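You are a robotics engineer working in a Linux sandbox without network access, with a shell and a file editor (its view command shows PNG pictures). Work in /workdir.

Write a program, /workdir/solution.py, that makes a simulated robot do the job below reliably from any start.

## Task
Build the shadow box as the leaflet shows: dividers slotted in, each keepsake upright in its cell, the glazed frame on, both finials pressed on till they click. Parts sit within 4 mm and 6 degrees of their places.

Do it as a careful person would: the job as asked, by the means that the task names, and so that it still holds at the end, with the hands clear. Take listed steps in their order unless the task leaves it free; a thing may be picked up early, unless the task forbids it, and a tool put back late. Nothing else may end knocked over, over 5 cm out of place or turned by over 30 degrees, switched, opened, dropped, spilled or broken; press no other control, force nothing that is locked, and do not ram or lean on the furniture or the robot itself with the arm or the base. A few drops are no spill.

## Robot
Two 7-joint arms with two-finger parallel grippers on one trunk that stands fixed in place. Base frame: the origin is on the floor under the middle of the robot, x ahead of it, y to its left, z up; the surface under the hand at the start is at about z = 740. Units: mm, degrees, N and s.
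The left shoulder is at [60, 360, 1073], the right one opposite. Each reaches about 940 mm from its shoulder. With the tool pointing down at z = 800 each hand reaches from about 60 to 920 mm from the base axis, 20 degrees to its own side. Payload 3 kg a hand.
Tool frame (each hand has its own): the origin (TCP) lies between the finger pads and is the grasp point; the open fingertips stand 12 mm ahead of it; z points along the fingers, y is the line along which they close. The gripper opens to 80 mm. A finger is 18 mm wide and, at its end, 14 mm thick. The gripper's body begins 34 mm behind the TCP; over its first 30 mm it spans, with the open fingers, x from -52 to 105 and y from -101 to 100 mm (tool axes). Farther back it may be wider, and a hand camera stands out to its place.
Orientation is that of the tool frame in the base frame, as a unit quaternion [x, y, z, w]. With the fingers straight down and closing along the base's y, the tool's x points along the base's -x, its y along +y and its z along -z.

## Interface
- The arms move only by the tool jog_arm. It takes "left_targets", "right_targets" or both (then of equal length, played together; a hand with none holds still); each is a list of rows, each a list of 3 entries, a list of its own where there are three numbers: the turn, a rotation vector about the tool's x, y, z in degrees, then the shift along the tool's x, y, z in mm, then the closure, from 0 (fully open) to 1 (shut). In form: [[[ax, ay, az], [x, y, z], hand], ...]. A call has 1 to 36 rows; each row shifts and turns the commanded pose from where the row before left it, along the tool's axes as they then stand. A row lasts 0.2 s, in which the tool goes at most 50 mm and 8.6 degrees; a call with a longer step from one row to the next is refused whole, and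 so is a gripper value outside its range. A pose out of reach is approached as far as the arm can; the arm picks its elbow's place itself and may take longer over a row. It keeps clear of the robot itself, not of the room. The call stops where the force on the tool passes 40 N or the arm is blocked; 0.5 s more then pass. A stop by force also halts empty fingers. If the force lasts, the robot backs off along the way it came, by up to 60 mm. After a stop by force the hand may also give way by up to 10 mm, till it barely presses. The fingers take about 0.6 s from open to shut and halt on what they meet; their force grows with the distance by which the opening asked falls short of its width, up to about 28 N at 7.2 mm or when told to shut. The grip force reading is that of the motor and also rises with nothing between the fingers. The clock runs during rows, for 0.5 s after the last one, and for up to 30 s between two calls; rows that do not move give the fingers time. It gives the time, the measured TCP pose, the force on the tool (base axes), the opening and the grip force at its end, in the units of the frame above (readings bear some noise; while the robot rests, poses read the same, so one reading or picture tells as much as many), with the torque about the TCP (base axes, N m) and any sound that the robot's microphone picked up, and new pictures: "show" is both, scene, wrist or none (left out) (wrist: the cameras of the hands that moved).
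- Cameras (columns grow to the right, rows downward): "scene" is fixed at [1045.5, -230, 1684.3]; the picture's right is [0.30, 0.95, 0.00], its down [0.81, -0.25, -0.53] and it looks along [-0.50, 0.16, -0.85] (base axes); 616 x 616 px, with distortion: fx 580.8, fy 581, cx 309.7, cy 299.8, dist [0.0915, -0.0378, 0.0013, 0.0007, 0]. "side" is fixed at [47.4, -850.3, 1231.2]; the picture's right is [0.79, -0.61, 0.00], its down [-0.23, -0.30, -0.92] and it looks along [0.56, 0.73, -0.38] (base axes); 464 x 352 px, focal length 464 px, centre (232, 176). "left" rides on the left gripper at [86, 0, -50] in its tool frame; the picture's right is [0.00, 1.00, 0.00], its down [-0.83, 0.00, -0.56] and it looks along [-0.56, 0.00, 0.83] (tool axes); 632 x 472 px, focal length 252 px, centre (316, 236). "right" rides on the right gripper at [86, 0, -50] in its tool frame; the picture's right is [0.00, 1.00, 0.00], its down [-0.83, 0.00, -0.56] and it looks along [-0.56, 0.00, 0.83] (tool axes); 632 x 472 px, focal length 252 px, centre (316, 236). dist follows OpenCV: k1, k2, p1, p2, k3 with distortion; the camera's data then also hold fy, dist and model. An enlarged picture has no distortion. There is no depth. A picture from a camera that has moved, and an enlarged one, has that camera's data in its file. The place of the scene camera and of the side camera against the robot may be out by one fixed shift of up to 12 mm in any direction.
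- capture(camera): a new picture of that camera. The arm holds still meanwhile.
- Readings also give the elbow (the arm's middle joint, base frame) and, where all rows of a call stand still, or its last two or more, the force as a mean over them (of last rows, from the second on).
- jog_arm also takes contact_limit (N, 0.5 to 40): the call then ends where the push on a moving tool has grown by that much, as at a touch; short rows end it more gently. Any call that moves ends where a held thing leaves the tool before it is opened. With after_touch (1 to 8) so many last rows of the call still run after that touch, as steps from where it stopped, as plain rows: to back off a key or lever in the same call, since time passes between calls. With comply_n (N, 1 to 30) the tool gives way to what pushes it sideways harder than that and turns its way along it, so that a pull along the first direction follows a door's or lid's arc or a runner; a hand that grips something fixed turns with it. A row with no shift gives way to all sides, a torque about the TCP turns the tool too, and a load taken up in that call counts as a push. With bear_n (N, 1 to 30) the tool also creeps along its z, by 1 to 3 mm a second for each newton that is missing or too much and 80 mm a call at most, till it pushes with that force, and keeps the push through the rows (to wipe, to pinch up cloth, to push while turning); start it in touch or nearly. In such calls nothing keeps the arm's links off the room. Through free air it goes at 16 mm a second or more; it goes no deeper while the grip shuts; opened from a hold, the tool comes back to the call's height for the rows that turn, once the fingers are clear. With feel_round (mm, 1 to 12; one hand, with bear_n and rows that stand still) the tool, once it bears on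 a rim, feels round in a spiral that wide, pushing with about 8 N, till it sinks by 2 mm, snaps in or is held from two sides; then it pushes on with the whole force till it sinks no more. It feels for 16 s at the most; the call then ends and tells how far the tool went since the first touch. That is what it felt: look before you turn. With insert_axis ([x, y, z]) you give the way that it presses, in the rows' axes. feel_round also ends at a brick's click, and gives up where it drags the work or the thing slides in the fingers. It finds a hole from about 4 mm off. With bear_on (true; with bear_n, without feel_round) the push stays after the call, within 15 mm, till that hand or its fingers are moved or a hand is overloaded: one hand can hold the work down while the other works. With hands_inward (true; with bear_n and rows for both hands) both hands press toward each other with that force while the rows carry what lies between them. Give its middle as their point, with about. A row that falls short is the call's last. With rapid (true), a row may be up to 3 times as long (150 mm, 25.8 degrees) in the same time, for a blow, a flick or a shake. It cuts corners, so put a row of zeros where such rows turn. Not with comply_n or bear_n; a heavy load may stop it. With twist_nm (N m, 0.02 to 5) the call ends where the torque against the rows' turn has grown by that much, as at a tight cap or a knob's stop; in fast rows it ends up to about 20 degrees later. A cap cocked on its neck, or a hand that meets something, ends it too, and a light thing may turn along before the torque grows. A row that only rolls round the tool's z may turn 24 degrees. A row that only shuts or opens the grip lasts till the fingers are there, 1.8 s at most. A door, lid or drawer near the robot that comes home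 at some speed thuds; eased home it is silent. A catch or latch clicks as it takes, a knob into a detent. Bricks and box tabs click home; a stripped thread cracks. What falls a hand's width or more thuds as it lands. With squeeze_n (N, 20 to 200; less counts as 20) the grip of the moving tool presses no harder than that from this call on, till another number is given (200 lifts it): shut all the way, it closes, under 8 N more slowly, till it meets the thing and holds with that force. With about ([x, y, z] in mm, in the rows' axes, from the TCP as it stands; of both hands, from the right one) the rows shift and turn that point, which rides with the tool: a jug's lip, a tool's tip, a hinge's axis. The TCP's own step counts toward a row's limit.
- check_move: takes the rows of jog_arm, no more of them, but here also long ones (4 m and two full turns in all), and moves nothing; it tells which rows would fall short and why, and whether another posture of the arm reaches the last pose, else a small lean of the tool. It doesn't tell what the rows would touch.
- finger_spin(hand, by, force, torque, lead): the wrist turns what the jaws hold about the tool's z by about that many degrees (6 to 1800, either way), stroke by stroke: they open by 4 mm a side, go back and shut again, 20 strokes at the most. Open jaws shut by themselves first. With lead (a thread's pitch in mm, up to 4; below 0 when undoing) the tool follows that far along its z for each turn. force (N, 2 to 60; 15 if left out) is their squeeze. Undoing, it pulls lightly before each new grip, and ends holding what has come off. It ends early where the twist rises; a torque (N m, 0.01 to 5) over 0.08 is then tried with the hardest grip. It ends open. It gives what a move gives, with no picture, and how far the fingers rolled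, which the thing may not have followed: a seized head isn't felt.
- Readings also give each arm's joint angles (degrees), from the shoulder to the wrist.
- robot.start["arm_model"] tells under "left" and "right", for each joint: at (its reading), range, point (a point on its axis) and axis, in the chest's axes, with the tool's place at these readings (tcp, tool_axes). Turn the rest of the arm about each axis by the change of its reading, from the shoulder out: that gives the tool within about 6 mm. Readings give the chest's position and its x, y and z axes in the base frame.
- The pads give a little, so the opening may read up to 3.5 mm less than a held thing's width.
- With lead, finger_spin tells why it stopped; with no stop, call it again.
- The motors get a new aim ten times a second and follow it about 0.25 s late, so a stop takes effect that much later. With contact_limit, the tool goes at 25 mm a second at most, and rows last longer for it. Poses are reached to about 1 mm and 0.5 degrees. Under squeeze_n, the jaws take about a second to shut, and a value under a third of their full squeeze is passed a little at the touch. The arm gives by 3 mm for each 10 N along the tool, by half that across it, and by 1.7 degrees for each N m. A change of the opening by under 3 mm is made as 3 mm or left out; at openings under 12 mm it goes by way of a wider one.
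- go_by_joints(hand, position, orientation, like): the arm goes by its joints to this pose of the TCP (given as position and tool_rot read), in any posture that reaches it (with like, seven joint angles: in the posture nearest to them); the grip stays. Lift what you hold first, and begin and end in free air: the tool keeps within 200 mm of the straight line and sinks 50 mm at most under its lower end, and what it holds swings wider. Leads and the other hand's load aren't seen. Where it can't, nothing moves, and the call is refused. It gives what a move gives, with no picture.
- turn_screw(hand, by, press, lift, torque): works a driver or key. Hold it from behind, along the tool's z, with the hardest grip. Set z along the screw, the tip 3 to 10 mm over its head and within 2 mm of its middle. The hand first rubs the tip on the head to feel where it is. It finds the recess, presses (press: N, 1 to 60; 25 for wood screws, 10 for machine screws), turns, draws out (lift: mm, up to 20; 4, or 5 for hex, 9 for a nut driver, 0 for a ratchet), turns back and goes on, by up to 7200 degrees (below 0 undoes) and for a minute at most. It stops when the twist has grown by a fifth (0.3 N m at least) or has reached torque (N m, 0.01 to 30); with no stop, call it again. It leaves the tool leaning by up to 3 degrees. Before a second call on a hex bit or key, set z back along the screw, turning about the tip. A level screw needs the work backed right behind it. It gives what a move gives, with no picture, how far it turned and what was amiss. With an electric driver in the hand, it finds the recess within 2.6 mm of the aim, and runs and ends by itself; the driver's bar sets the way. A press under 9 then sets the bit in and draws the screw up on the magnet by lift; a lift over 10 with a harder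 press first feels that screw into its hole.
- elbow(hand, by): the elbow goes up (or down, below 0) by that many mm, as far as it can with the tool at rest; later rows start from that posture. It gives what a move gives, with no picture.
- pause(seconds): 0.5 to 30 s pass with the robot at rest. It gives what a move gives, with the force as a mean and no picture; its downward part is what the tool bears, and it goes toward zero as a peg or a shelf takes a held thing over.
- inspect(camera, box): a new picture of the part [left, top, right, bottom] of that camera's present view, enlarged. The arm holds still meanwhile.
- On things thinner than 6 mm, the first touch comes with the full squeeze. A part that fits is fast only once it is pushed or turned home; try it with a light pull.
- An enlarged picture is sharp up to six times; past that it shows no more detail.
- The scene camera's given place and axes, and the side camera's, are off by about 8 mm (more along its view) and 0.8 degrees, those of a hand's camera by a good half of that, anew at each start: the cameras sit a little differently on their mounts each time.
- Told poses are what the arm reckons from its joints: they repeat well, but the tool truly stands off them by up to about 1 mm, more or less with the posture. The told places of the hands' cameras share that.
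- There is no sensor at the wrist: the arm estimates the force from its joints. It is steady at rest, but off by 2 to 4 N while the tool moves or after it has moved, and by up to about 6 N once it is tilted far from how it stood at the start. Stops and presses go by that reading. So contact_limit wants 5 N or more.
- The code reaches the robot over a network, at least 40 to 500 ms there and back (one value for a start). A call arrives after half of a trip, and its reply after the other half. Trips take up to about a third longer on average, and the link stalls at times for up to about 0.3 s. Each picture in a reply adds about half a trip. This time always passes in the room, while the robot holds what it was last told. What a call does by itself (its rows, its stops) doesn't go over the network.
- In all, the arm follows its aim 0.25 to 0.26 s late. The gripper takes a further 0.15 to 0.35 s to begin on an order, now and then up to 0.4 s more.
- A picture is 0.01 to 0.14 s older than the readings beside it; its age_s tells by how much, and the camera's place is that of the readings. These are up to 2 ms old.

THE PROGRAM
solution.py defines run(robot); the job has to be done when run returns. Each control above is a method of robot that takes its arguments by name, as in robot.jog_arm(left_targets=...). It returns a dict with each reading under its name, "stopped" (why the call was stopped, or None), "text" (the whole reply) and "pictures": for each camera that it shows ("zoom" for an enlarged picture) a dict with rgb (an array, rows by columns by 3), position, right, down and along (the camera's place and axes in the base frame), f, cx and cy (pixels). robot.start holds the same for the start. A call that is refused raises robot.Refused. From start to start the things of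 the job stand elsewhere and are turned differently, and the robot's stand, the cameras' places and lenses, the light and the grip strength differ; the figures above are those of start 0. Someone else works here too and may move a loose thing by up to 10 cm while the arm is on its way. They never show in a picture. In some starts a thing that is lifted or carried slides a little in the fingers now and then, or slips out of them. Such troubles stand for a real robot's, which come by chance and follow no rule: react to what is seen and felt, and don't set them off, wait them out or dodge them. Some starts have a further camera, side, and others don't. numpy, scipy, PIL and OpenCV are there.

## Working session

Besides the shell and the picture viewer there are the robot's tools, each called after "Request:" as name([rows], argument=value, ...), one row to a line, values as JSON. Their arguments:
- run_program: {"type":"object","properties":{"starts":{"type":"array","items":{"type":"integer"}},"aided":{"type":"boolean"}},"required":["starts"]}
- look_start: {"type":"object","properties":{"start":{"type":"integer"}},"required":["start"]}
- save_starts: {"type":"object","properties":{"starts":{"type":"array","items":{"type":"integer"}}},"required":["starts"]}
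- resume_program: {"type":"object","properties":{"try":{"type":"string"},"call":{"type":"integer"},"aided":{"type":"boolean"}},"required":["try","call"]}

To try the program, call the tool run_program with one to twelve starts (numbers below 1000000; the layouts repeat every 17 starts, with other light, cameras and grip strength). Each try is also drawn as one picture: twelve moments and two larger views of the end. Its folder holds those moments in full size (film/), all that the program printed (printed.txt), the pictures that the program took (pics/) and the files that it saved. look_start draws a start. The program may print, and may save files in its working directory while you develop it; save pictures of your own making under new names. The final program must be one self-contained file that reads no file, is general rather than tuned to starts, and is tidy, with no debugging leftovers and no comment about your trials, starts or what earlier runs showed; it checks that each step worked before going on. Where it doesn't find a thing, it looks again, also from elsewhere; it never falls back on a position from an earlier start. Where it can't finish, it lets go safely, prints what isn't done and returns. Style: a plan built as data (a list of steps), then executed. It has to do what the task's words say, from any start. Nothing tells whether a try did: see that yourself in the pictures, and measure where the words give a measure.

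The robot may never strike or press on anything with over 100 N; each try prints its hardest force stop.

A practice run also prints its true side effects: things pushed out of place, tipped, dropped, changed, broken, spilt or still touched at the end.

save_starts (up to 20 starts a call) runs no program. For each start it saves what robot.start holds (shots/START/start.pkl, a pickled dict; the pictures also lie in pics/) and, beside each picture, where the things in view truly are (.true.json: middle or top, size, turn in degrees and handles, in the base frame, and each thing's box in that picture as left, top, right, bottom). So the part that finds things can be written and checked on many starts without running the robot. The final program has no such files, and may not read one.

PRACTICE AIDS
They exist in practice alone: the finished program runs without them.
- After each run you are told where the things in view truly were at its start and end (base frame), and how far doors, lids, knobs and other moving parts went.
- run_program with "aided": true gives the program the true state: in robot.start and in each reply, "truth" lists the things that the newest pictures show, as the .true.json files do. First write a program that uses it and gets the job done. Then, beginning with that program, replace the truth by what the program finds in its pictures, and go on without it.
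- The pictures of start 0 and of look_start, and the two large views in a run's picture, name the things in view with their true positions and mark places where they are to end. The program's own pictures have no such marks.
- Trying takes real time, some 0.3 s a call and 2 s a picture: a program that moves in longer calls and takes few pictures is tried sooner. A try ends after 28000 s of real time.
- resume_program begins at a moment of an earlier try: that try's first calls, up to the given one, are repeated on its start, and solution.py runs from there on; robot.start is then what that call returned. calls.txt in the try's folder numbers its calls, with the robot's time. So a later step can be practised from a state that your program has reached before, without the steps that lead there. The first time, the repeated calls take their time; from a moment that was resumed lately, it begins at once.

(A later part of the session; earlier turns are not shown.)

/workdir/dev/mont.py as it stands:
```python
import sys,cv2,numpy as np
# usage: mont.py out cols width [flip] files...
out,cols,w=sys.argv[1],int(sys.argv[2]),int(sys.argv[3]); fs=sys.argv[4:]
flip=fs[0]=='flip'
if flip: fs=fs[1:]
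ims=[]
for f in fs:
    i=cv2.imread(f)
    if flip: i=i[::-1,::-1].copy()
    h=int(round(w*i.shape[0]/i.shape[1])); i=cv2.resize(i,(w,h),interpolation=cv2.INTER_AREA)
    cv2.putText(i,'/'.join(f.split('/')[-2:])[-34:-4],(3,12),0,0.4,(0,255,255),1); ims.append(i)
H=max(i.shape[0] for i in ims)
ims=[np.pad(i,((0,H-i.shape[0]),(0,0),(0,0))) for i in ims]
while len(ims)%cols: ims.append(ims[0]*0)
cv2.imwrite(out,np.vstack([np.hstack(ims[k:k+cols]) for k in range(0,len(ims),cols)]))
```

```bash
cd /workdir && cat > dev/base.py <<'EOF'
import json, math, pickle, time
import numpy as np, cv2
from scipy.spatial.transform import Rotation as Rot
R0 = np.diag([-1.0, 1.0, -1.0])
def rz(a): return Rot.from_euler('z', a, degrees=True).as_matrix()
def down(yaw=0.0, pitch=0.0, roll=0.0):
    return rz(yaw) @ Rot.from_euler('y', -pitch, degrees=True).as_matrix() @ Rot.from_euler('x', roll, degrees=True).as_matrix() @ R0
def swing_twist(R, h):
    z = R[:, 2]; ax = np.cross([0, 0, -1.0], z); s = np.linalg.norm(ax)
    sw = ax / s * math.atan2(s, -z[2]) if s > 1e-9 else np.zeros(3)
    T = Rot.from_rotvec(-sw).as_matrix() @ R @ R0.T
    yaw = math.degrees(math.atan2(T[1, 0], T[0, 0])); mid = 65 if h == 'right' else -65
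    return sw, (yaw - mid + 180) % 360 - 180 + mid

class Bot:
    def __init__(s, robot):
        s.r = robot; s.last = robot.start; s.grip = {'left': 0.0, 'right': 0.0}; s.n = 0; s.log = []
        s.cmd = {h: s.pose(h) for h in ('left', 'right')}
    def pose(s, h):
        return np.array(s.last[h + '_position'], float), Rot.from_quat(s.last[h + '_tool_rot']).as_matrix()
    def rows(s, h, p, R, grip=None, step=45.0, astep=8.0):
        p0, Ra = s.cmd[h]
        g = s.grip[h] if grip is None else grip
        s0, y0 = swing_twist(Ra, h); s1, y1 = swing_twist(R, h)
        n = max(1, math.ceil(max(np.linalg.norm(p - p0) / step, math.hypot(np.degrees(np.linalg.norm(s1 - s0)), y1 - y0) * 1.05 / astep)))
        out = []; Ri = Ra
        for i in range(1, n + 1):
            Rn = Rot.from_rotvec(s0 + (s1 - s0) * i / n).as_matrix() @ rz(y0 + (y1 - y0) * i / n) @ R0
            out.append([list(np.degrees(Rot.from_matrix(Ri.T @ Rn).as_rotvec())), list(Ri.T @ (p - p0) / n), g]); Ri = Rn
        return out
    def jog(s, h, rows, **k):
        for i in range(0, len(rows), 36):
            s.last = s.r.jog_arm(**{h + '_targets': [[[float(a) for a in r[0]], [float(a) for a in r[1]], float(r[2])] for r in rows[i:i + 36]]}, **k)
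            p, R = s.cmd[h]
            for r in rows[i:i + 36]:
                p = p + R @ r[1]; R = R @ Rot.from_rotvec(r[0], degrees=True).as_matrix()
            s.cmd[h] = (p, R)
            extra = [l for l in s.last['text'].split('\n') if not l.startswith(('left_', 'right_', 'chest', 'time_s')) and 'joints allow' not in l]
            if extra: print('   >>', extra)
            if s.last['stopped'] or np.linalg.norm(s.pose(h)[0] - p) > 12:
                print('STOP', s.last['stopped']); s.cmd[h] = s.pose(h); break
        s.grip[h] = rows[-1][2]
        return s.last
    def say(s, h, tag=''):
        p, R = s.cmd[h]; q, Q = s.pose(h)
        print(tag, h, 'cmd', np.round(p, 1), 'err', np.round(q - p, 1), 'rot', np.round(np.degrees(Rot.from_matrix(Q @ R.T).as_rotvec()), 2), 'F', s.last[h + '_ft_force'], 'w', s.last[h + '_gripper_width'], s.last[h + '_finger_force'], 't', s.last['time_s'])
    def move(s, h, p, R=None, grip=None, step=45.0, astep=8.0, **k):
        p = np.array(p, float)
        if R is None: R = s.cmd[h][1]
        s.jog(h, s.rows(h, p, R, grip, step, astep), **k)
        s.say(h)
        return s.last
    def hand(s, h, width, **k):
        s.jog(h, [[[0, 0, 0], [0, 0, 0], 1 - width / 80]], **k); s.say(h, 'grip')
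    def shot(s, cam, name, box=None):
        r = s.r.inspect(camera=cam, box=[int(b) for b in box]) if box is not None else s.r.capture(camera=cam)
        p = r['pictures']['zoom' if box is not None else cam]
        cv2.imwrite(name + '.png', p['rgb'][:, :, ::-1])
        pickle.dump({'pic': p, 'truth': r.get('truth'), 'pose': {h: s.pose(h) for h in ('left', 'right')}, 'last': {k: v for k, v in s.last.items() if k != 'pictures'}}, open(name + '.pkl', 'wb'))
        return p

def project(p, X):
    d = np.asarray(X, float) - p['position']
    z = d @ p['along']
    return np.stack([p['cx'] + p['f'] * (d @ p['right']) / z, p['cy'] + p['f'] * (d @ p['down']) / z], -1)
EOF
cat > dev/e3.py <<'EOF'
def run(robot):
    b = Bot(robot)
    b.move('left', [500, 400, 1000], down())
    b.move('right', [560, -100, 900], down())
    rng = np.random.default_rng(0)
    for k in range(5):
        d = rng.normal(size=3); d *= 2 / np.linalg.norm(d)
        b.move('right', b.cmd['right'][0] + d, down(k * 0.7))
    print('10 mm')
    for k in range(5):
        d = rng.normal(size=3); d *= 10 / np.linalg.norm(d)
        b.move('right', b.cmd['right'][0] + d, down(k * 3))
    print('slow')
    for k in range(4):
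        b.move('right', b.cmd['right'][0] + [0, 0, -7], None, step=1.5)
    c = np.array([590, 0, 765.0])
    for h, sg in (('right', 1), ('left', -1)):
        for k, (yaw, pitch, dist) in enumerate([(-45, -15, 200), (0, -25, 200), (0, 0, 220), (45, -10, 200), (90, -10, 200), (135, 0, 210), (180, 0, 230), (0, -30, 260)]):
            R = down(sg * yaw, pitch)
            aim = R @ np.array([-0.42, 0, 0.907])
            cam = c - aim * dist
            b.move(h, cam - R @ np.array([86, 0, -50]), R)
            b.shot(h, f'calz_{h}{k}', [106, 30, 526, 344])
        b.move(h, [500, -sg * 400, 1000], down())
    # gripper pictures
    b.move('right', [500, -120, 950], down())
    b.move('left', [500, 120, 960], down(-90, 50))
    b.shot('left', 'g0')
    b.move('right', [500, -120, 950], down(90))
    b.hand('right', 36)
    p = b.shot('left', 'g2')
    u, v = project(p, [500, -120, 965]); b.shot('left', 'g2z', [u - 53, v - 40, u + 53, v + 40])
    b.move('right', [500, -120, 950], down(0))
    p = b.shot('left', 'g3')
    u, v = project(p, [500, -120, 965]); b.shot('left', 'g3z', [u - 53, v - 40, u + 53, v + 40])
    b.shot('left', 'g3y', [u - 130, v - 60, u + 130, v + 135])
    b.shot('right', 'g4')
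    b.hand('right', 0)
    b.shot('right', 'g5')
EOF
cat dev/base.py dev/e3.py > solution.py
```

```text
(no output)
```

Request:
run_program(starts=[1], aided=true)

```text
start 1: the program ran to its end; ended at 82 s after 64 calls; force stops 0; side effects: none; picture: runs/005_start1/film.png
truly, at the start (base frame, mm): shadow box case middle [599.0, 0.0, 774.0], turned -90.0 degrees; long teal divider middle [594.0, 270.0, 766.0], turned -90.0 degrees; short yellow divider middle [662.0, 270.0, 766.0], turned -90.0 degrees; long teal divider middle [628.0, 270.0, 766.0], turned -90.0 degrees; short yellow divider middle [696.0, 270.0, 766.0], turned -90.0 degrees; red cotton reel middle [440.0, -70.0, 760.0], turned -90.0 degrees; white watch face middle [478.0, 160.0, 753.0], turned -177.0 degrees; tiny green ink bottle middle [465.0, 394.0, 760.0], turned -85.0 degrees; orange toadstool middle [467.0, 349.0, 761.0], turned -180.0 degrees; pink cast rose middle [450.0, -300.0, 757.0], turned -153.0 degrees; blue thimble middle [389.0, 28.0, 759.0], turned -169.0 degrees; gold cog middle [378.0, -136.0, 752.0], turned -122.0 degrees; purple china knob middle [404.0, -210.0, 759.0], turned -6.0 degrees; small brown nest middle [402.0, 116.0, 760.0], turned 145.0 degrees; glazed gold frame middle [610.0, -275.0, 754.0], turned -90.0 degrees; black finial middle [453.0, 17.0, 756.0], turned -131.0 degrees
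truly, at the end (base frame, mm): shadow box case middle [599.0, 0.0, 774.0], turned -90.0 degrees; long teal divider middle [594.0, 270.0, 766.0], turned -90.0 degrees; short yellow divider middle [662.0, 270.0, 766.0], turned -90.0 degrees; long teal divider middle [628.0, 270.0, 766.0], turned -90.0 degrees; short yellow divider middle [696.0, 270.0, 766.0], turned -90.0 degrees; red cotton reel middle [440.0, -70.0, 760.0], turned -90.0 degrees; white watch face middle [478.0, 160.0, 753.0], turned -177.0 degrees; tiny green ink bottle middle [465.0, 394.0, 760.0], turned -85.0 degrees; orange toadstool middle [467.0, 349.0, 761.0], turned -180.0 degrees; pink cast rose middle [450.0, -300.0, 757.0], turned -153.0 degrees; blue thimble middle [389.0, 28.0, 759.0], turned -169.0 degrees; gold cog middle [378.0, -136.0, 752.0], turned -122.0 degrees; purple china knob middle [404.0, -210.0, 759.0], turned -6.0 degrees; small brown nest middle [402.0, 116.0, 760.0], turned 145.0 degrees; glazed gold frame middle [610.0, -275.0, 754.0], turned -90.0 degrees; black finial middle [453.0, 17.0, 756.0], turned -131.0 degrees
1] w 80.0 0.0 t 22.6
 right cmd [583.6   0.  914.5] err [ 0.1 -0.1 -0.7] rot [0.   0.11 0.11] F [0.3, -0.2, 0.2] w 80.0 0.0 t 24.2
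 right cmd [607.5  17.5 894.1] err [-0.8 -0.2 -0.6] rot [0.09 0.23 0.23] F [0.7, 0.0, -0.4] w 80.0 0.0 t 26.4
 right cmd [590.   24.8 894.1] err [-0.2  0.5  0. ] rot [ 0.18 -0.06  0.25] F [-0.6, -0.2, -0.1] w 80.0 0.0 t 28.3
 right cmd [591.6  -1.6 905.5] err [-0.8  0.3 -0.1] rot [-0.15 -0.06  0.33] F [-0.4, 0.7, -0.1] w 80.0 0.0 t 30.5
 right cmd [600.6  -0.  923.6] err [-0.7 -0.2 -0.5] rot [-0.23 -0.11  0.23] F [0.5, 0.9, 0.1] w 80.0 0.0 t 32.4
 right cmd [662.8  -0.  937.5] err [ 0.1  0.8 -0.5] rot [ 0.22 -0.09 -0.06] F [-0.2, 0.0, -0.3] w 80.0 0.0 t 38.0
 right cmd [ 500. -400. 1000.] err [ 0.1 -0.8 -0.6] rot [ 0.34 -0.11  0.11] F [-1.8, -0.5, 0.5] w 80.0 0.1 t 41.1
 left cmd [615.4  25.4 891.4] err [0.4 0.8 0.8] rot [-0.01  0.04  0.06] F [0.6, -0.9, -1.8] w 80.0 0.1 t 44.5
 left cmd [647.3   0.  883.2] err [1.3 0.5 0.5] rot [0.   0.07 0.  ] F [1.5, 0.0, -1.6] w 80.0 0.1 t 46.8
 left cmd [583.6   0.  914.5] err [ 0.4 -0.7 -0.2] rot [-0.11  0.34 -0.23] F [1.0, -1.1, 2.0] w 80.0 0.0 t 49.2
 left cmd [607.5 -17.5 894.1] err [ 0.3 -0.6  0.1] rot [-0.09  0.23 -0.23] F [1.4, 0.7, 0.4] w 80.0 0.0 t 51.3
 left cmd [590.  -24.8 894.1] err [ 0.2 -0.7 -0.4] rot [ 0.06  0.18 -0.23] F [1.3, 0.1, 0.4] w 80.0 0.1 t 53.4
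 left cmd [591.6   1.6 905.5] err [ 0.  -1.  -0.3] rot [-0.06 -0.15 -0.23] F [0.6, -2.3, -1.6] w 80.0 0.0 t 55.5
 left cmd [600.6   0.  923.6] err [ 0.5 -0.5 -0.2] rot [-0.23 -0.   -0.34] F [2.1, -1.6, -0.6] w 80.0 0.1 t 57.5
 left cmd [662.8   0.  937.5] err [ 0.3 -0.2 -0.6] rot [-0.06 -0.2  -0.22] F [1.2, -0.4, -1.3] w 80.0 0.1 t 63.3
 left cmd [ 500.  400. 1000.] err [ 1.1 -0.3 -0.4] rot [-0.34  0.   -0.11] F [3.2, -0.7, -1.8] w 80.0 0.1 t 66.5
 right cmd [ 500. -120.  950.] err [ 0.3  0.5 -0.2] rot [ 0.    0.11 -0.  ] F [-0.9, 1.1, 0.0] w 80.0 0.0 t 68.5
 left cmd [500. 120. 960.] err [ 0.8 -0.8 -0.9] rot [ 0.35 -0.   -0.  ] F [1.6, -0.1, 1.2] w 80.0 0.2 t 72.2
 right cmd [ 500. -120.  950.] err [ 0.5 -0.4 -0. ] rot [-0.08  0.24  0.4 ] F [-0.1, -1.4, -1.6] w 80.0 0.0 t 75.3
grip right cmd [ 500. -120.  950.] err [ 0.5 -0.4 -0. ] rot [-0.08  0.24  0.32] F [-0.2, -1.4, -1.7] w 35.6 0.1 t 76.8
 right cmd [ 500. -120.  950.] err [ 0.2 -0.8 -0.3] rot [ 0.23 -0.    0.  ] F [-1.4, 0.1, -0.3] w 35.6 0.2 t 80.1
grip right cmd [ 500. -120.  950.] err [ 0.2 -0.8 -0.3] rot [ 0.23 -0.    0.23] F [-1.3, 0.0, -0.3] w 0.0 23.7 t 81.9
```

```bash
cd /workdir; R=$(ls -d runs/* | tail -1); cut -c1-220 $R/printed.txt | head -24;  python3 dev/mont.py view/a.png 3 632 flip $R/g0.png $R/g2.png $R/g2z.png $R/g3y.png $R/g3z.png $R/g4.png
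```

```text
 left cmd [ 500.  400. 1000.] err [ 0.1 -0.5 -0.3] rot [-0.11 -0.11  0.  ] F [1.1, -1.9, 0.5] w 80.0 0.1 t 1.8
 right cmd [ 560. -100.  900.] err [-0.2  0.9 -0.5] rot [-0.11 -0.11 -0.  ] F [-0.8, -0.6, -0.3] w 80.0 0.1 t 3.4
 right cmd [ 560.4 -100.4  901.9] err [ 0.  -0.4 -0.3] rot [ 0.   -0.11  0.  ] F [-0.7, 0.2, -0.8] w 80.0 0.1 t 4.2
 right cmd [ 560.7 -102.   903. ] err [ 0.4 -0.3 -0.6] rot [ 0.   -0.11 -0.24] F [-0.2, 0.5, -1.2] w 80.0 0.1 t 5.2
 right cmd [ 562.2 -101.   902.2] err [-0.3 -0.  -0.4] rot [-0.   -0.    0.09] F [-0.8, 0.3, -1.0] w 80.0 0.0 t 6.0
 right cmd [ 560.4 -101.8  902.3] err [ 0.   0.5 -0.9] rot [ 0.   -0.11 -0.04] F [0.2, -0.2, -1.1] w 80.0 0.0 t 6.8
 right cmd [ 558.6 -102.   901.3] err [0.6 0.3 0.2] rot [ 0.   -0.11 -0.05] F [-0.4, 0.3, -0.7] w 80.0 0.0 t 7.6
10 mm
 right cmd [ 551.  -107.6  898.1] err [-0.1  0.3 -0.3] rot [-0.   -0.11  0.  ] F [-0.7, 1.2, 0.1] w 80.0 0.0 t 8.4
 right cmd [554.7 -98.4 896.9] err [-0.6 -0.4 -0.2] rot [-0.    0.   -0.14] F [-0.7, 0.5, -0.3] w 80.0 0.1 t 9.2
 right cmd [ 563.5 -102.7  899.2] err [-0.3  0.3 -0.1] rot [ 0.12 -0.11 -0.04] F [-1.5, 0.5, -0.9] w 80.0 0.0 t 10.1
 right cmd [ 571.2 -101.9  892.8] err [0.1 0.4 0.2] rot [ 0.01 -0.11  0.18] F [-1.8, -0.7, 0.5] w 80.0 0.1 t 10.9
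 right cmd [ 562.4 -106.2  894.9] err [-0.6  0.4 -0. ] rot [ 0.01 -0.11  0.17] F [-0.2, 0.0, -0.3] w 80.0 0.0 t 11.7
slow
 right cmd [ 562.4 -106.2  887.9] err [-0.2  0.3  0.2] rot [0.   0.   0.05] F [-0.8, -0.3, 0.9] w 80.0 0.1 t 13.4
 right cmd [ 562.4 -106.2  880.9] err [ 0.   0.5 -0.3] rot [0.   0.   0.05] F [-0.5, -0.5, 0.4] w 80.0 0.2 t 15.0
 right cmd [ 562.4 -106.2  873.9] err [ 0.   0.3 -0.2] rot [0.   0.   0.05] F [-0.2, -0.3, 0.4] w 80.0 0.0 t 16.6
 right cmd [ 562.4 -106.2  866.9] err [-0.3 -0.4 -0.1] rot [0.   0.   0.05] F [0.0, 0.2, -0.2] w 80.0 0.1 t 18.2
 right cmd [615.4 -25.4 891.4] err [ 0.4 -0.3 -0.8] rot [-0.05  0.21 -0.19] F [-0.5, -0.4, 0.1] w 80.0 0.0 t 20.4
 right cmd [647.3   0.  883.2] err [-0.4 -0.1  0.3] rot [-0.   -0.04 -0.  ] F [-1.0, 0.4, -0.1] w 80.0 0.0 t 22.6
 right cmd [583.6   0.  914.5] err [ 0.1 -0.1 -0.7] rot [0.   0.11 0.11] F [0.3, -0.2, 0.2] w 80.0 0.0 t 24.2
 right cmd [607.5  17.5 894.1] err [-0.8 -0.2 -0.6] rot [0.09 0.23 0.23] F [0.7, 0.0, -0.4] w 80.0 0.0 t 26.4
 right cmd [590.   24.8 894.1] err [-0.2  0.5  0. ] rot [ 0.18 -0.06  0.25] F [-0.6, -0.2, -0.1] w 80.0 0.0 t 28.3
 right cmd [591.6  -1.6 905.5] err [-0.8  0.3 -0.1] rot [-0.15 -0.06  0.33] F [-0.4, 0.7, -0.1] w 80.0 0.0 t 30.5
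```

View /workdir/view/a.png

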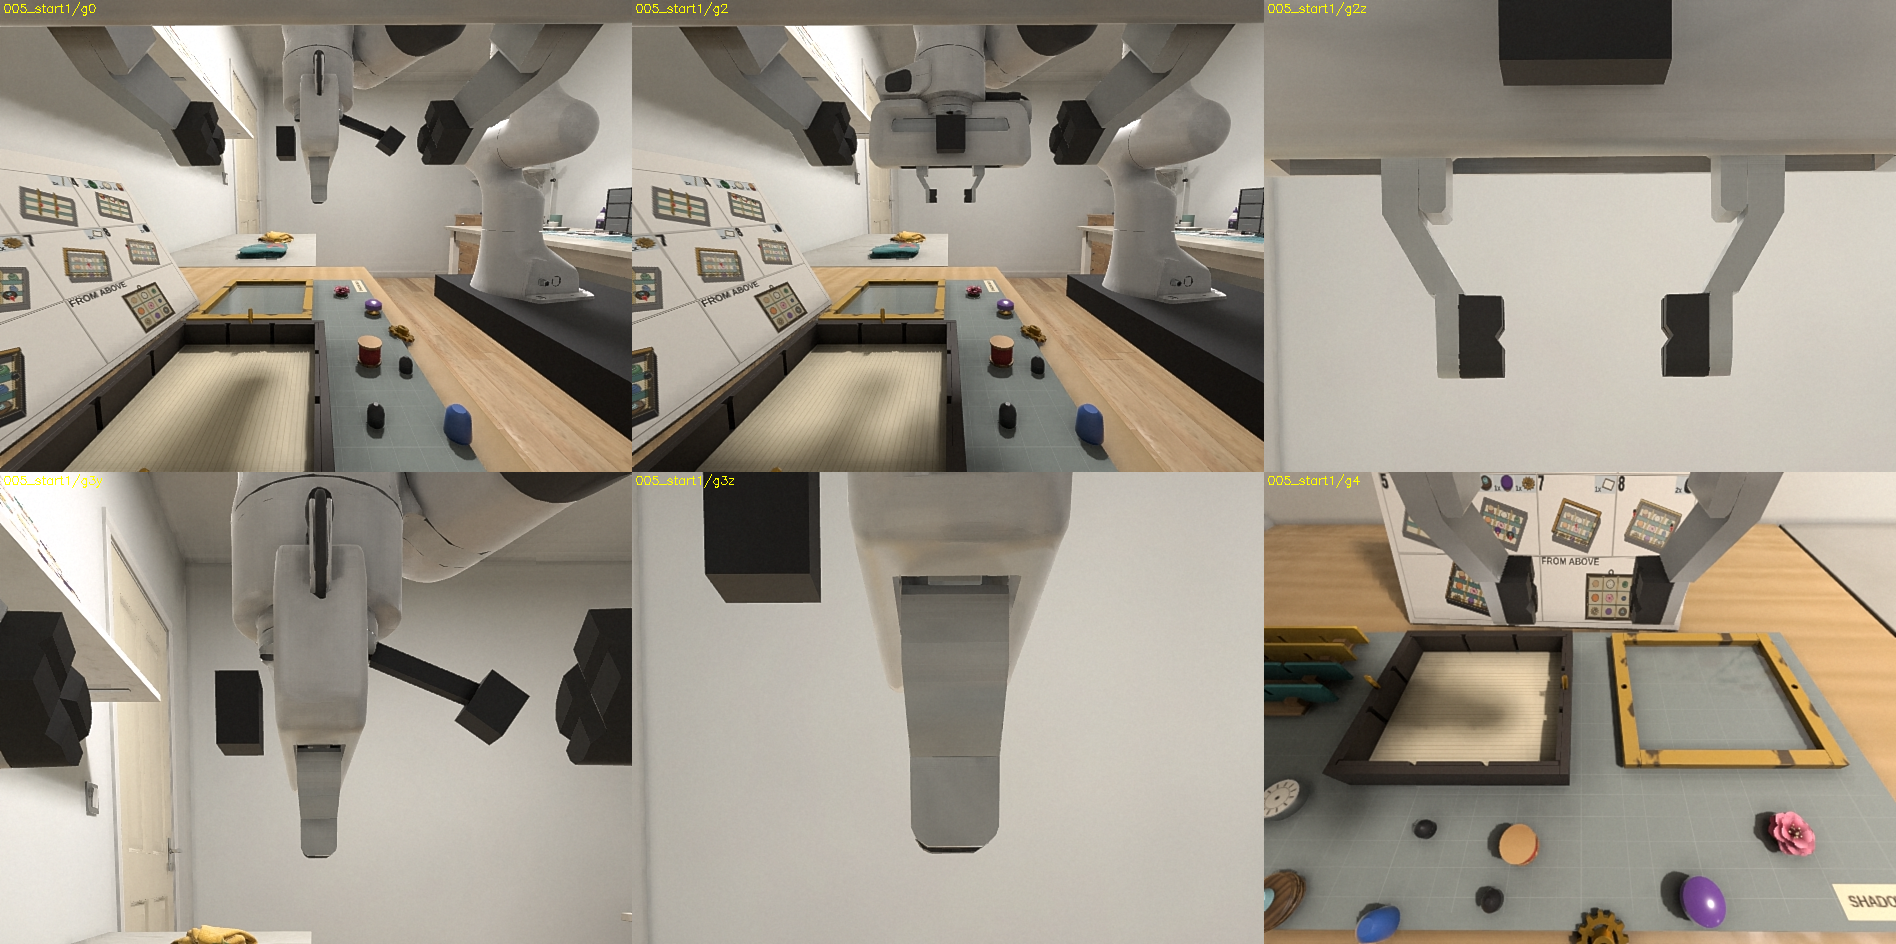

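```bash
cd /workdir; R=runs/005_start1; python3 - <<'EOF'
import cv2,numpy as np
ims=[cv2.imread(f'runs/005_start1/calz_right{k}.png') for k in (0,1,2,3,4,6)]
ims=[(255*(i/255.)**0.6).astype('uint8') for i in ims]
cv2.imwrite('view/a.png',np.vstack([np.hstack(ims[:3]),np.hstack(ims[3:])]))
EOF
```

```text
(no output)
```

View /workdir/view/a.png

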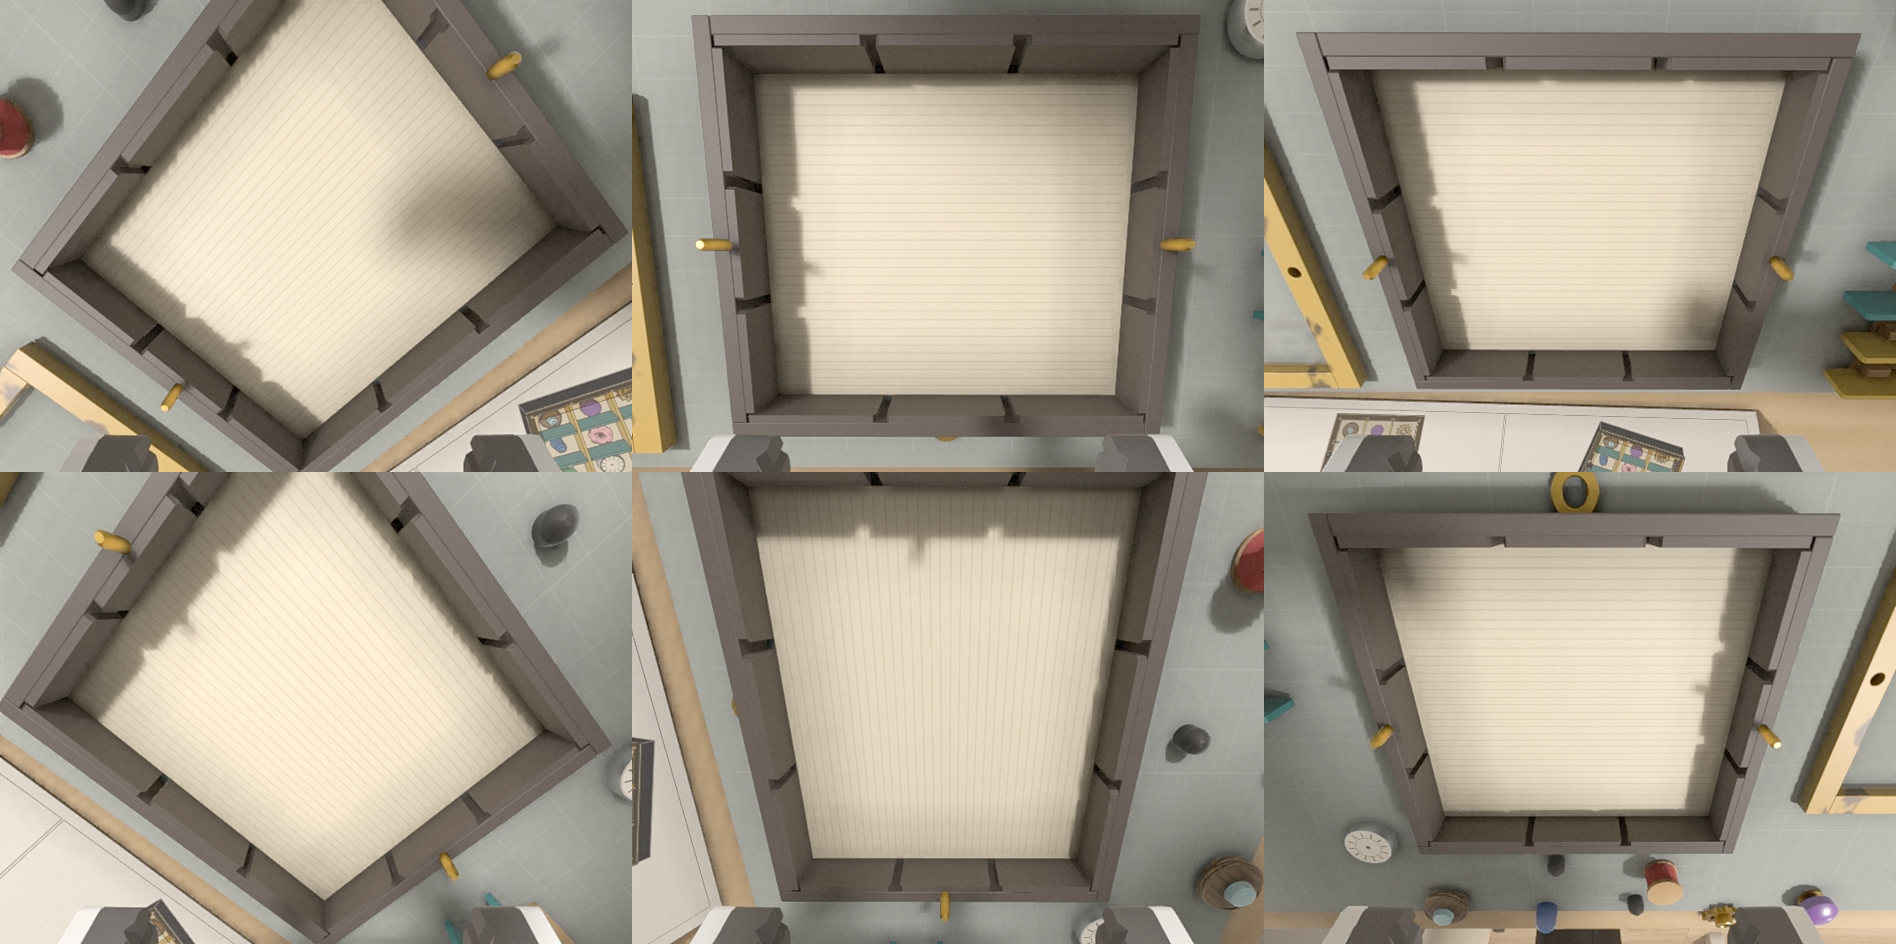

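```bash
cd /workdir; cat > dev/fitcase.py <<'EOF'
import sys; sys.path.insert(0,'dev')
from base import *
from scipy.optimize import least_squares
from scipy.ndimage import map_coordinates, gaussian_filter
def load(f):
    d=pickle.load(open(f,'rb')); p=d['pic']
    p['R']=np.stack([p['right'],p['down'],p['along']],1); u,_,vt=np.linalg.svd(p['R']); p['R']=u@vt
    p['L']=gaussian_filter(np.log(p['rgb'].astype(float).mean(2)+12),0.7)
    return p
def cam(p,m):
    return p['position']+p['R']@m[:3], p['R']@Rot.from_rotvec(m[3:6],degrees=True).as_matrix()
def proj(p,m,X):
    c,R=cam(p,m); d=(X-c)@R
    f=p['f']*(1+(m[6] if len(m)>6 else 0)/100)
    return d[...,:2]/d[...,2:]*f+[p['cx'],p['cy']]
def segs(g,cl):
    ox,oy,ix,iy,zt,zf,zl=g; S=[]
    for ax in (0,1):
        o,i=(ox,oy)[ax],(ix,iy)[ax]; lo,li=(oy,ox)[ax],(iy,ix)[ax]
        for s in (-1,1):
            n=np.zeros(3); n[ax]=s; t=np.zeros(3); t[1-ax]=1
            z=0 if cl[ax]*s>o else zt
            for a in np.linspace(-.9,.9,40): S.append((n*o+t*a*lo+[0,0,z],t,n))
            z=zl if cl[ax]*s>i else zf
            for a in np.linspace(-.8,.8,40): S.append((n*i+t*a*li+[0,0,z],t,-n))
    return [np.array(x) for x in zip(*S)]
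def search(p,uv,nn,rng):
    t=np.arange(-rng-1,rng+1.01,.5)
    P=uv[:,None]+nn[:,None]*t[None,:,None]
    ok=((P>2)&(P<[629,469])).all((1,2))
    v=map_coordinates(p['L'],[P[...,1],P[...,0]],order=1)
    v=np.exp(v)
    g=(v[:,2:]-v[:,:-2]); k=g[:,1:-1].argmax(1)+1; i=np.arange(len(k))
    a,b,c=g[i,k-1],g[i,k],g[i,k+1]
    off=t[1:-1][k]+.5*.5*(a-c)/np.minimum(a-2*b+c,-1e-9)
    return uv+nn*off[:,None], ok&(b>4)
if __name__=='__main__':
  for h in ('right','left'):
    P=[load(f'runs/005_start1/calz_{h}{k}.pkl') for k in range(8)]
    x=np.r_[np.zeros(7),590,0,748,-90, 109,97,97,85,33,5,33]
    def W(x,X): return X@rz(x[10]).T+x[7:10]
    for rng in (20,10,5,3,2,2):
        obs=[]
        for p in P:
            cl=(cam(p,x[:7])[0]-x[7:10])@rz(x[10])
            X,T,N=segs(x[11:],cl); uv=proj(p,x[:7],W(x,X)); tt=proj(p,x[:7],W(x,X+T))-uv; tt/=np.linalg.norm(tt,axis=1)[:,None]
            nn=np.c_[-tt[:,1],tt[:,0]]; nn*=np.sign(((proj(p,x[:7],W(x,X+N))-uv)*nn).sum(1))[:,None]
            q,ok=search(p,uv,nn,rng); obs.append((cl,q,nn,ok))
        def res(y):
            r=[]
            for k,(p,(cl,q,nn,ok)) in enumerate(zip(P,obs)):
                X=segs(y[11:18],cl)[0]; m=y[:7].copy(); m[:6]+=y[18+6*k:24+6*k]
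                r.append((((proj(p,m,W(y,X))-q)*nn).sum(1))[ok])
            return np.r_[np.concatenate(r),(y[11:13]-[109,97])*30,(y[9]-748)*.1,(y[18:].reshape(-1,6)/[.4,.4,.4,.05,.05,.05]).ravel()*.5]
        s=least_squares(res,np.r_[x,np.zeros(48)],loss='soft_l1',f_scale=.3,max_nfev=15); x=s.x[:18]
        print(h,rng,np.round(x,2),np.median(np.abs(s.fun)))
    print(np.round(s.x[18:].reshape(-1,6),2))
    np.save(f'dev/m_{h}.npy',s.x)
EOF
time python3 dev/fitcase.py
```

```text
right 20 [ 9.0000e-02  7.0000e-01  8.8000e-01  3.0000e-02  3.5000e-01 -1.2000e-01
  4.8000e-01  5.9115e+02  5.0000e-02  7.4825e+02 -9.0060e+01  1.0924e+02
  9.8140e+01  9.7790e+01  8.2870e+01  3.3360e+01  4.9500e+00  3.2940e+01] 1.4881147196060338
right 10 [ 9.0000e-02  7.4000e-01  1.0700e+00 -1.3000e-01  3.3000e-01 -2.0000e-02
  7.2000e-01  5.9154e+02  6.0000e-02  7.4832e+02 -8.9930e+01  1.0950e+02
  9.8160e+01  9.7780e+01  8.2830e+01  3.3420e+01  4.9600e+00  3.2940e+01] 0.8661881359629471
right 5 [ 1.0000e-01  7.4000e-01  1.0100e+00 -1.9000e-01  2.9000e-01 -1.0000e-02
  5.6000e-01  5.9170e+02  5.0000e-02  7.4823e+02 -8.9910e+01  1.0949e+02
  9.8130e+01  9.7760e+01  8.2760e+01  3.3330e+01  4.9500e+00  3.2940e+01] 1.1417847823765093
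right 3 [-4.0000e-01  6.9000e-01  7.0000e-01 -1.3000e-01  3.3000e-01  3.9000e-01
  2.9000e-01  5.9177e+02 -3.1000e-01  7.4849e+02 -9.0240e+01  1.0997e+02
  9.9010e+01  9.8000e+01  8.1700e+01  3.3270e+01  5.2500e+00  3.2960e+01] 0.5794009810850103
right 2 [-4.1000e-01  7.1000e-01  6.8000e-01 -2.2000e-01  3.0000e-01  3.7000e-01
  2.4000e-01  5.9181e+02 -2.5000e-01  7.4845e+02 -9.0250e+01  1.0996e+02
  9.8990e+01  9.8010e+01  8.1690e+01  3.3240e+01  5.2500e+00  3.2960e+01] 0.4831811543842417
right 2 [-3.6000e-01  7.6000e-01  6.8000e-01 -2.6000e-01  3.5000e-01  4.0000e-01
  1.8000e-01  5.9185e+02 -1.5000e-01  7.4840e+02 -9.0240e+01  1.1007e+02
  9.8860e+01  9.8090e+01  8.1570e+01  3.3200e+01  5.2400e+00  3.2960e+01] 0.5480667597987254
[[-0.02  0.03  0.02  0.   -0.03 -0.01]
 [-0.01 -0.04 -0.03  0.21 -0.05 -0.01]
 [-0.01  0.06  0.06 -0.17 -0.05  0.01]
 [-0.01 -0.01  0.01  0.04 -0.01 -0.  ]
 [ 0.02  0.   -0.04  0.05  0.06 -0.01]
 [ 0.03  0.03  0.   -0.12  0.11  0.02]
 [ 0.02 -0.   -0.01 -0.01  0.09  0.03]
 [-0.02 -0.02 -0.02  0.12 -0.07 -0.  ]]
left 20 [ 2.4100e+00  3.8600e+00 -1.0000e+00  1.9000e-01 -2.0000e-02  6.2000e-01
 -3.8000e-01  5.9007e+02  3.8000e-01  7.4659e+02 -9.0430e+01  1.0899e+02
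  9.6980e+01  9.7270e+01  8.5220e+01  3.3610e+01  5.4500e+00  3.0850e+01] 0.18721454186206088
left 10 [ 2.4300e+00  3.8300e+00 -1.0200e+00  1.5000e-01 -0.0000e+00  6.0000e-01
 -3.7000e-01  5.9015e+02  3.9000e-01  7.4657e+02 -9.0400e+01  1.0901e+02
  9.6970e+01  9.7260e+01  8.5230e+01  3.3550e+01  5.4900e+00  3.0850e+01] 0.1550404414158342
left 5 [ 2.5000e+00  3.6700e+00 -1.0900e+00  1.1000e-01 -0.0000e+00  5.7000e-01
 -3.1000e-01  5.9023e+02  3.7000e-01  7.4660e+02 -9.0370e+01  1.0902e+02
  9.7000e+01  9.7150e+01  8.5090e+01  3.3390e+01  5.6500e+00  3.0870e+01] 0.13095670571407875
left 3 [ 2.5600e+00  3.4900e+00 -1.2200e+00  6.0000e-02 -0.0000e+00  5.2000e-01
 -1.7000e-01  5.9026e+02  3.6000e-01  7.4661e+02 -9.0320e+01  1.0901e+02
  9.7000e+01  9.7020e+01  8.4980e+01  3.3260e+01  5.7700e+00  3.0900e+01] 0.12329728545901958
left 2 [ 2.5900e+00  3.3500e+00 -1.4200e+00  4.0000e-02 -0.0000e+00  5.0000e-01
 -0.0000e+00  5.9026e+02  4.0000e-01  7.4659e+02 -9.0310e+01  1.0900e+02
  9.6990e+01  9.6930e+01  8.4910e+01  3.3150e+01  5.8200e+00  3.0940e+01] 0.11699628315578536
left 2 [ 2.7600e+00  3.3800e+00 -2.1100e+00  2.0000e-02 -2.0000e-02  4.9000e-01
  2.6000e-01  5.9028e+02  4.3000e-01  7.4689e+02 -9.0310e+01  1.0900e+02
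  9.7000e+01  9.6890e+01  8.4890e+01  3.3050e+01  5.7500e+00  3.1370e+01] 0.11370973806378327
[[-0.22  0.01 -0.04 -0.01 -0.03 -0.01]
 [ 0.06  0.14  0.04  0.01 -0.    0.  ]
 [ 0.05 -0.2  -0.14 -0.03 -0.01 -0.02]
 [-0.16  0.   -0.05 -0.02  0.01  0.02]
 [-0.03  0.07  0.17  0.01  0.02 -0.01]
 [-0.15 -0.04  0.13  0.01  0.01  0.03]
 [-0.12 -0.03 -0.25  0.05 -0.03 -0.  ]
 [ 0.03  0.07 -0.04 -0.01  0.05 -0.01]]
real	0m34.785s
user	0m39.351s
sys	0m0.096s
```

```bash
cd /workdir; cat > dev/fitcase.py <<'EOF'
import sys; sys.path.insert(0,'dev')
from base import *
np.set_printoptions(suppress=True,linewidth=200)
from scipy.ndimage import map_coordinates, gaussian_filter
def load(f):
    d=pickle.load(open(f,'rb')); p=d['pic']
    p['R']=np.stack([p['right'],p['down'],p['along']],1); u,_,vt=np.linalg.svd(p['R']); p['R']=u@vt
    p['L']=gaussian_filter(p['rgb'].astype(float).mean(2),0.7)
    return p
def cam(p,m):
    return p['position']+p['R']@m[:3], p['R']@Rot.from_rotvec(m[3:6],degrees=True).as_matrix()
def proj(p,m,X):
    c,R=cam(p,m); d=(X-c)@R
    f=p['f']*(1+(m[6] if len(m)>6 else 0)/100)
    return d[...,:2]/d[...,2:]*f+[p['cx']-.5,p['cy']-.5]
A=np.linspace(-1,1,40)[:,None]
def segs(g,cl):
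    ox,oy,ix,iy,zt,zf,zl=g; S=[]
    for ax in (0,1):
        o,i=(ox,oy)[ax],(ix,iy)[ax]; lo,li=(oy,ox)[ax],(iy,ix)[ax]
        for s in (-1,1):
            n=np.zeros(3); n[ax]=s; t=np.zeros(3); t[1-ax]=1
            z=0 if cl[ax]*s>o else zt
            S.append((n*o+t*A*.9*lo+[0,0,z],t+0*A,n+0*A))
            z=zl if cl[ax]*s>i else zf
            S.append((n*i+t*A*.8*li+[0,0,z],t+0*A,-n+0*A))
    return [np.concatenate(x) for x in zip(*S)]
def search(p,uv,nn,rng):
    t=np.arange(-rng-1,rng+1.01,.5)
    P=uv[:,None]+nn[:,None]*t[None,:,None]
    ok=((P>2)&(P<[629,469])).all((1,2))
    v=map_coordinates(p['L'],[P[...,1],P[...,0]],order=1)
    g=(v[:,2:]-v[:,:-2]); 
    gl=g/(v[:,1:-1]+15)
    k=gl[:,1:-1].argmax(1)+1; i=np.arange(len(k))
    k=np.clip(k+np.stack([g[i,np.clip(k+d,0,g.shape[1]-1)] for d in (-2,-1,0,1,2)],1).argmax(1)-2,1,g.shape[1]-2)
    a,b,c=g[i,k-1],g[i,k],g[i,k+1]
    off=t[1:-1][k]+np.clip(.5*.5*(a-c)/np.minimum(a-2*b+c,-1e-9),-.5,.5)
    return uv+nn*off[:,None], ok&(b>3)
def gn(res,x,nd,scale,it=4):
    for _ in range(it):
        r=res(x); J=np.stack([(res(x+np.eye(len(x))[k]*1e-3)-r)/1e-3 for k in range(len(x))],1)
        w=np.ones(len(r)); w[:nd]=1/(1+(r[:nd]/scale)**2)
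        x=x-np.linalg.solve((J.T*w)@J+1e-9*np.eye(len(x)),(J.T*w)@r)
    return x,r
if __name__=='__main__':
  for h in ('right','left'):
    P=[load(f'runs/005_start1/calz_{h}{k}.pkl') for k in range(8)]
    x=np.r_[np.zeros(7),590,0,748,-90, 109,97,97,85,33,5,31,np.zeros(48)]
    def W(x,X): return X@rz(x[10]).T+x[7:10]
    for rng in (25,15,8,4,3,2,2):
        obs=[]
        for k,p in enumerate(P):
            m=x[:7].copy(); m[:6]+=x[18+6*k:24+6*k]
            cl=(cam(p,m)[0]-x[7:10])@rz(x[10])
            X,T,N=segs(x[11:18],cl); uv=proj(p,m,W(x,X)); tt=proj(p,m,W(x,X+T))-uv; tt/=np.linalg.norm(tt,axis=1)[:,None]
            nn=np.c_[-tt[:,1],tt[:,0]]; nn*=np.sign(((proj(p,m,W(x,X+N))-uv)*nn).sum(1))[:,None]
            q,ok=search(p,uv,nn,rng); obs.append((cl,q,nn,ok))
        def res(y):
            r=[]
            for k,(p,(cl,q,nn,ok)) in enumerate(zip(P,obs)):
                X=segs(y[11:18],cl)[0]; m=y[:7].copy(); m[:6]+=y[18+6*k:24+6*k]
                r.append((((proj(p,m,W(y,X))-q)*nn).sum(1))[ok])
            return np.r_[np.concatenate(r),(y[11:15]-[109,97,97,85])*(30 if rng>3 else np.array([30,30,.1,.1])),(y[15:18]-[33,5,31])*(30 if rng>3 else .1),y[6]*1000,(y[9]-748)*.01,(y[18:].reshape(-1,6)/[.4,.4,.4,.05,.05,.05]).ravel()*.5]
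        nd=sum(o[3].sum() for o in obs)
        x,r=gn(res,x,nd,rng/4)
        print(h,rng,np.round(x[:18],2),np.median(np.abs(r[:nd])))
    print(np.round(x[18:].reshape(-1,6),2))
    np.save(f'dev/m_{h}.npy',x)
EOF
time python3 dev/fitcase.py
```

```text
right 25 [  2.16  -0.11   5.37   0.09  -0.15  -0.52  -0.   591.41   1.83 743.84 -89.51 108.47  97.41  97.35  84.85  32.8    5.19  31.  ] 2.3882049198231847
right 15 [  1.89  -0.82   5.89  -0.14  -0.15  -0.58  -0.   591.75   1.03 744.2  -89.43 108.83  97.22  97.11  84.88  32.87   5.12  31.  ] 0.9949920144391511
right 8 [  0.24  -0.19   3.12  -0.34   0.13  -0.38  -0.   591.99   0.35 747.85 -89.58 108.96  97.03  97.03  85.02  32.88   5.12  31.  ] 0.43896383923549076
right 4 [  0.34   0.16   2.95  -0.28   0.08  -0.21   0.   591.78   0.18 748.25 -89.77 108.97  96.94  97.07  85.07  32.89   5.11  31.  ] 0.27871701062528825
right 3 [  0.48   0.56   2.63  -0.26   0.04  -0.26  -0.   591.9    0.03 748.69 -89.75 109.02  96.97  96.75  84.74  32.74   6.12  30.15] 0.14452313647755627
right 2 [  0.57   0.66   2.58  -0.24   0.    -0.17  -0.   591.91   0.01 749.14 -89.84 109.02  96.98  96.79  84.78  32.36   5.68  30.97] 0.1062465879688285
right 2 [  0.61   0.66   2.58  -0.24  -0.01  -0.15  -0.   591.9    0.01 749.13 -89.87 109.02  96.98  96.79  84.78  32.38   5.7   30.93] 0.10493729851106344
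[[-2.67  0.7  -5.42 -0.   -0.15  0.02]
 [ 0.45  0.19  0.31 -0.    0.04 -0.04]
 [ 0.66  0.49  1.65  0.    0.02  0.  ]
 [-0.03  0.35  0.8   0.    0.01  0.01]
 [-0.07 -0.45  0.89  0.    0.01 -0.01]
 [ 0.39 -0.56  0.41  0.01  0.   -0.01]
 [ 0.63 -0.95  0.7  -0.    0.06  0.01]
 [ 0.65  0.23  0.67 -0.01  0.01  0.01]]
left 25 [  1.14   5.19  -2.     0.46   0.19   0.65  -0.   589.99   0.52 748.13 -90.29 108.9   96.83  97.12  85.18  33.     5.01  31.  ] 0.43638199024983015
left 15 [  2.31   4.02  -1.56   0.22  -0.04   0.67  -0.   590.32   0.53 747.43 -90.42 108.97  96.91  97.07  85.09  32.91   5.09  31.  ] 0.27792361392386583
left 8 [  2.35   3.7   -2.14   0.11   0.03   0.35   0.   590.38   0.43 747.86 -90.14 108.96  96.94  97.09  85.06  32.88   5.12  31.  ] 0.20849024376858055
left 4 [  2.46   3.63  -2.19   0.1    0.     0.35   0.   590.3    0.44 747.84 -90.16 108.94  96.94  97.1   85.07  32.88   5.12  31.  ] 0.1793382887946261
left 3 [  2.46   3.65  -2.21   0.09   0.     0.36  -0.   590.34   0.43 748.53 -90.17 109.01  96.99  96.93  84.94  32.02   5.01  31.97] 0.125631990362712
left 2 [  2.47   3.66  -2.24   0.09  -0.01   0.38  -0.   590.35   0.42 748.31 -90.19 109.01  96.99  96.93  84.93  32.28   5.28  31.44] 0.10542296481865657
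left 2 [  2.47   3.67  -2.23   0.09  -0.     0.38  -0.   590.35   0.42 748.42 -90.19 109.01  96.99  96.93  84.93  32.16   5.16  31.68] 0.10431594622922581
[[-0.2  -0.   -0.08 -0.01 -0.02 -0.01]
 [ 0.05  0.03 -0.    0.01  0.    0.01]
 [ 0.07 -0.11 -0.05 -0.04 -0.01 -0.01]
 [-0.05  0.02 -0.08 -0.02  0.01  0.01]
 [ 0.1   0.07  0.15  0.01  0.01  0.  ]
 [-0.01 -0.    0.16  0.    0.01  0.02]
 [-0.1   0.06 -0.16  0.06 -0.02 -0.  ]
 [ 0.15 -0.07  0.07 -0.01  0.01 -0.02]]
real	0m4.966s
user	0m9.372s
sys	0m0.083s
```

```bash
cd /workdir; cat > dev/t1.py <<'EOF'
import sys; sys.path.insert(0,'dev')
from fitcase import *
x=np.load('dev/m_right.npy')
ims=[]
for k in (0,1):
    p=load(f'runs/005_start1/calz_right{k}.pkl'); print({a:b for a,b in p.items() if a not in('rgb','L')})
    d=pickle.load(open(f'runs/005_start1/calz_right{k}.pkl','rb')); P,R=d['pose']['right']; print(R.T@(p['position']-P))
    m=x[:7].copy(); m[:6]+=x[18+6*k:24+6*k]
    cl=(cam(p,m)[0]-x[7:10])@rz(x[10]); X=segs(x[11:18],cl)[0]@rz(x[10]).T+x[7:10]
    im=cv2.resize((255*(p['rgb'][:,:,::-1]/255.)**.6).astype('uint8'),None,fx=1.5,fy=1.5)
    for u,v in proj(p,m,X): cv2.circle(im,(int((u+.5)*1.5),int((v+.5)*1.5)),1,(0,0,255),-1)
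    ims.append(im)
cv2.imwrite('view/a.png',np.hstack(ims))
EOF
python3 dev/t1.py
```

```text
{'position': array([566.7,  24.7, 961.8]), 'right': array([ 0.7091,  0.7051, -0.002 ]), 'down': array([ 0.6664, -0.6692,  0.3288]), 'along': array([ 0.2305, -0.2345, -0.9444]), 'f': 378.9, 'cx': 316.0, 'cy': 309.7, 'age_s': 0.023, 'R': array([[ 0.70909242,  0.66637744,  0.23049741],
       [ 0.70511269, -0.66920121, -0.23449058],
       [-0.00201008,  0.32880214, -0.94439669]])}
[ 86.48826894   0.45375268 -50.39824842]
{'position': array([591.2,   0.1, 964.8]), 'right': array([ 0.0008,  1.    , -0.0013]), 'down': array([ 0.987 , -0.0006,  0.1607]), 'along': array([ 0.1607, -0.0014, -0.987 ]), 'f': 378.9, 'cx': 316.0, 'cy': 309.7, 'age_s': 0.043, 'R': array([[ 0.00080859,  0.98700298,  0.16069995],
       [ 0.99999884, -0.00059035, -0.00140583],
       [-0.00129269,  0.1607009 , -0.98700231]])}
[ 84.80355473   0.2        -50.204951  ]
```

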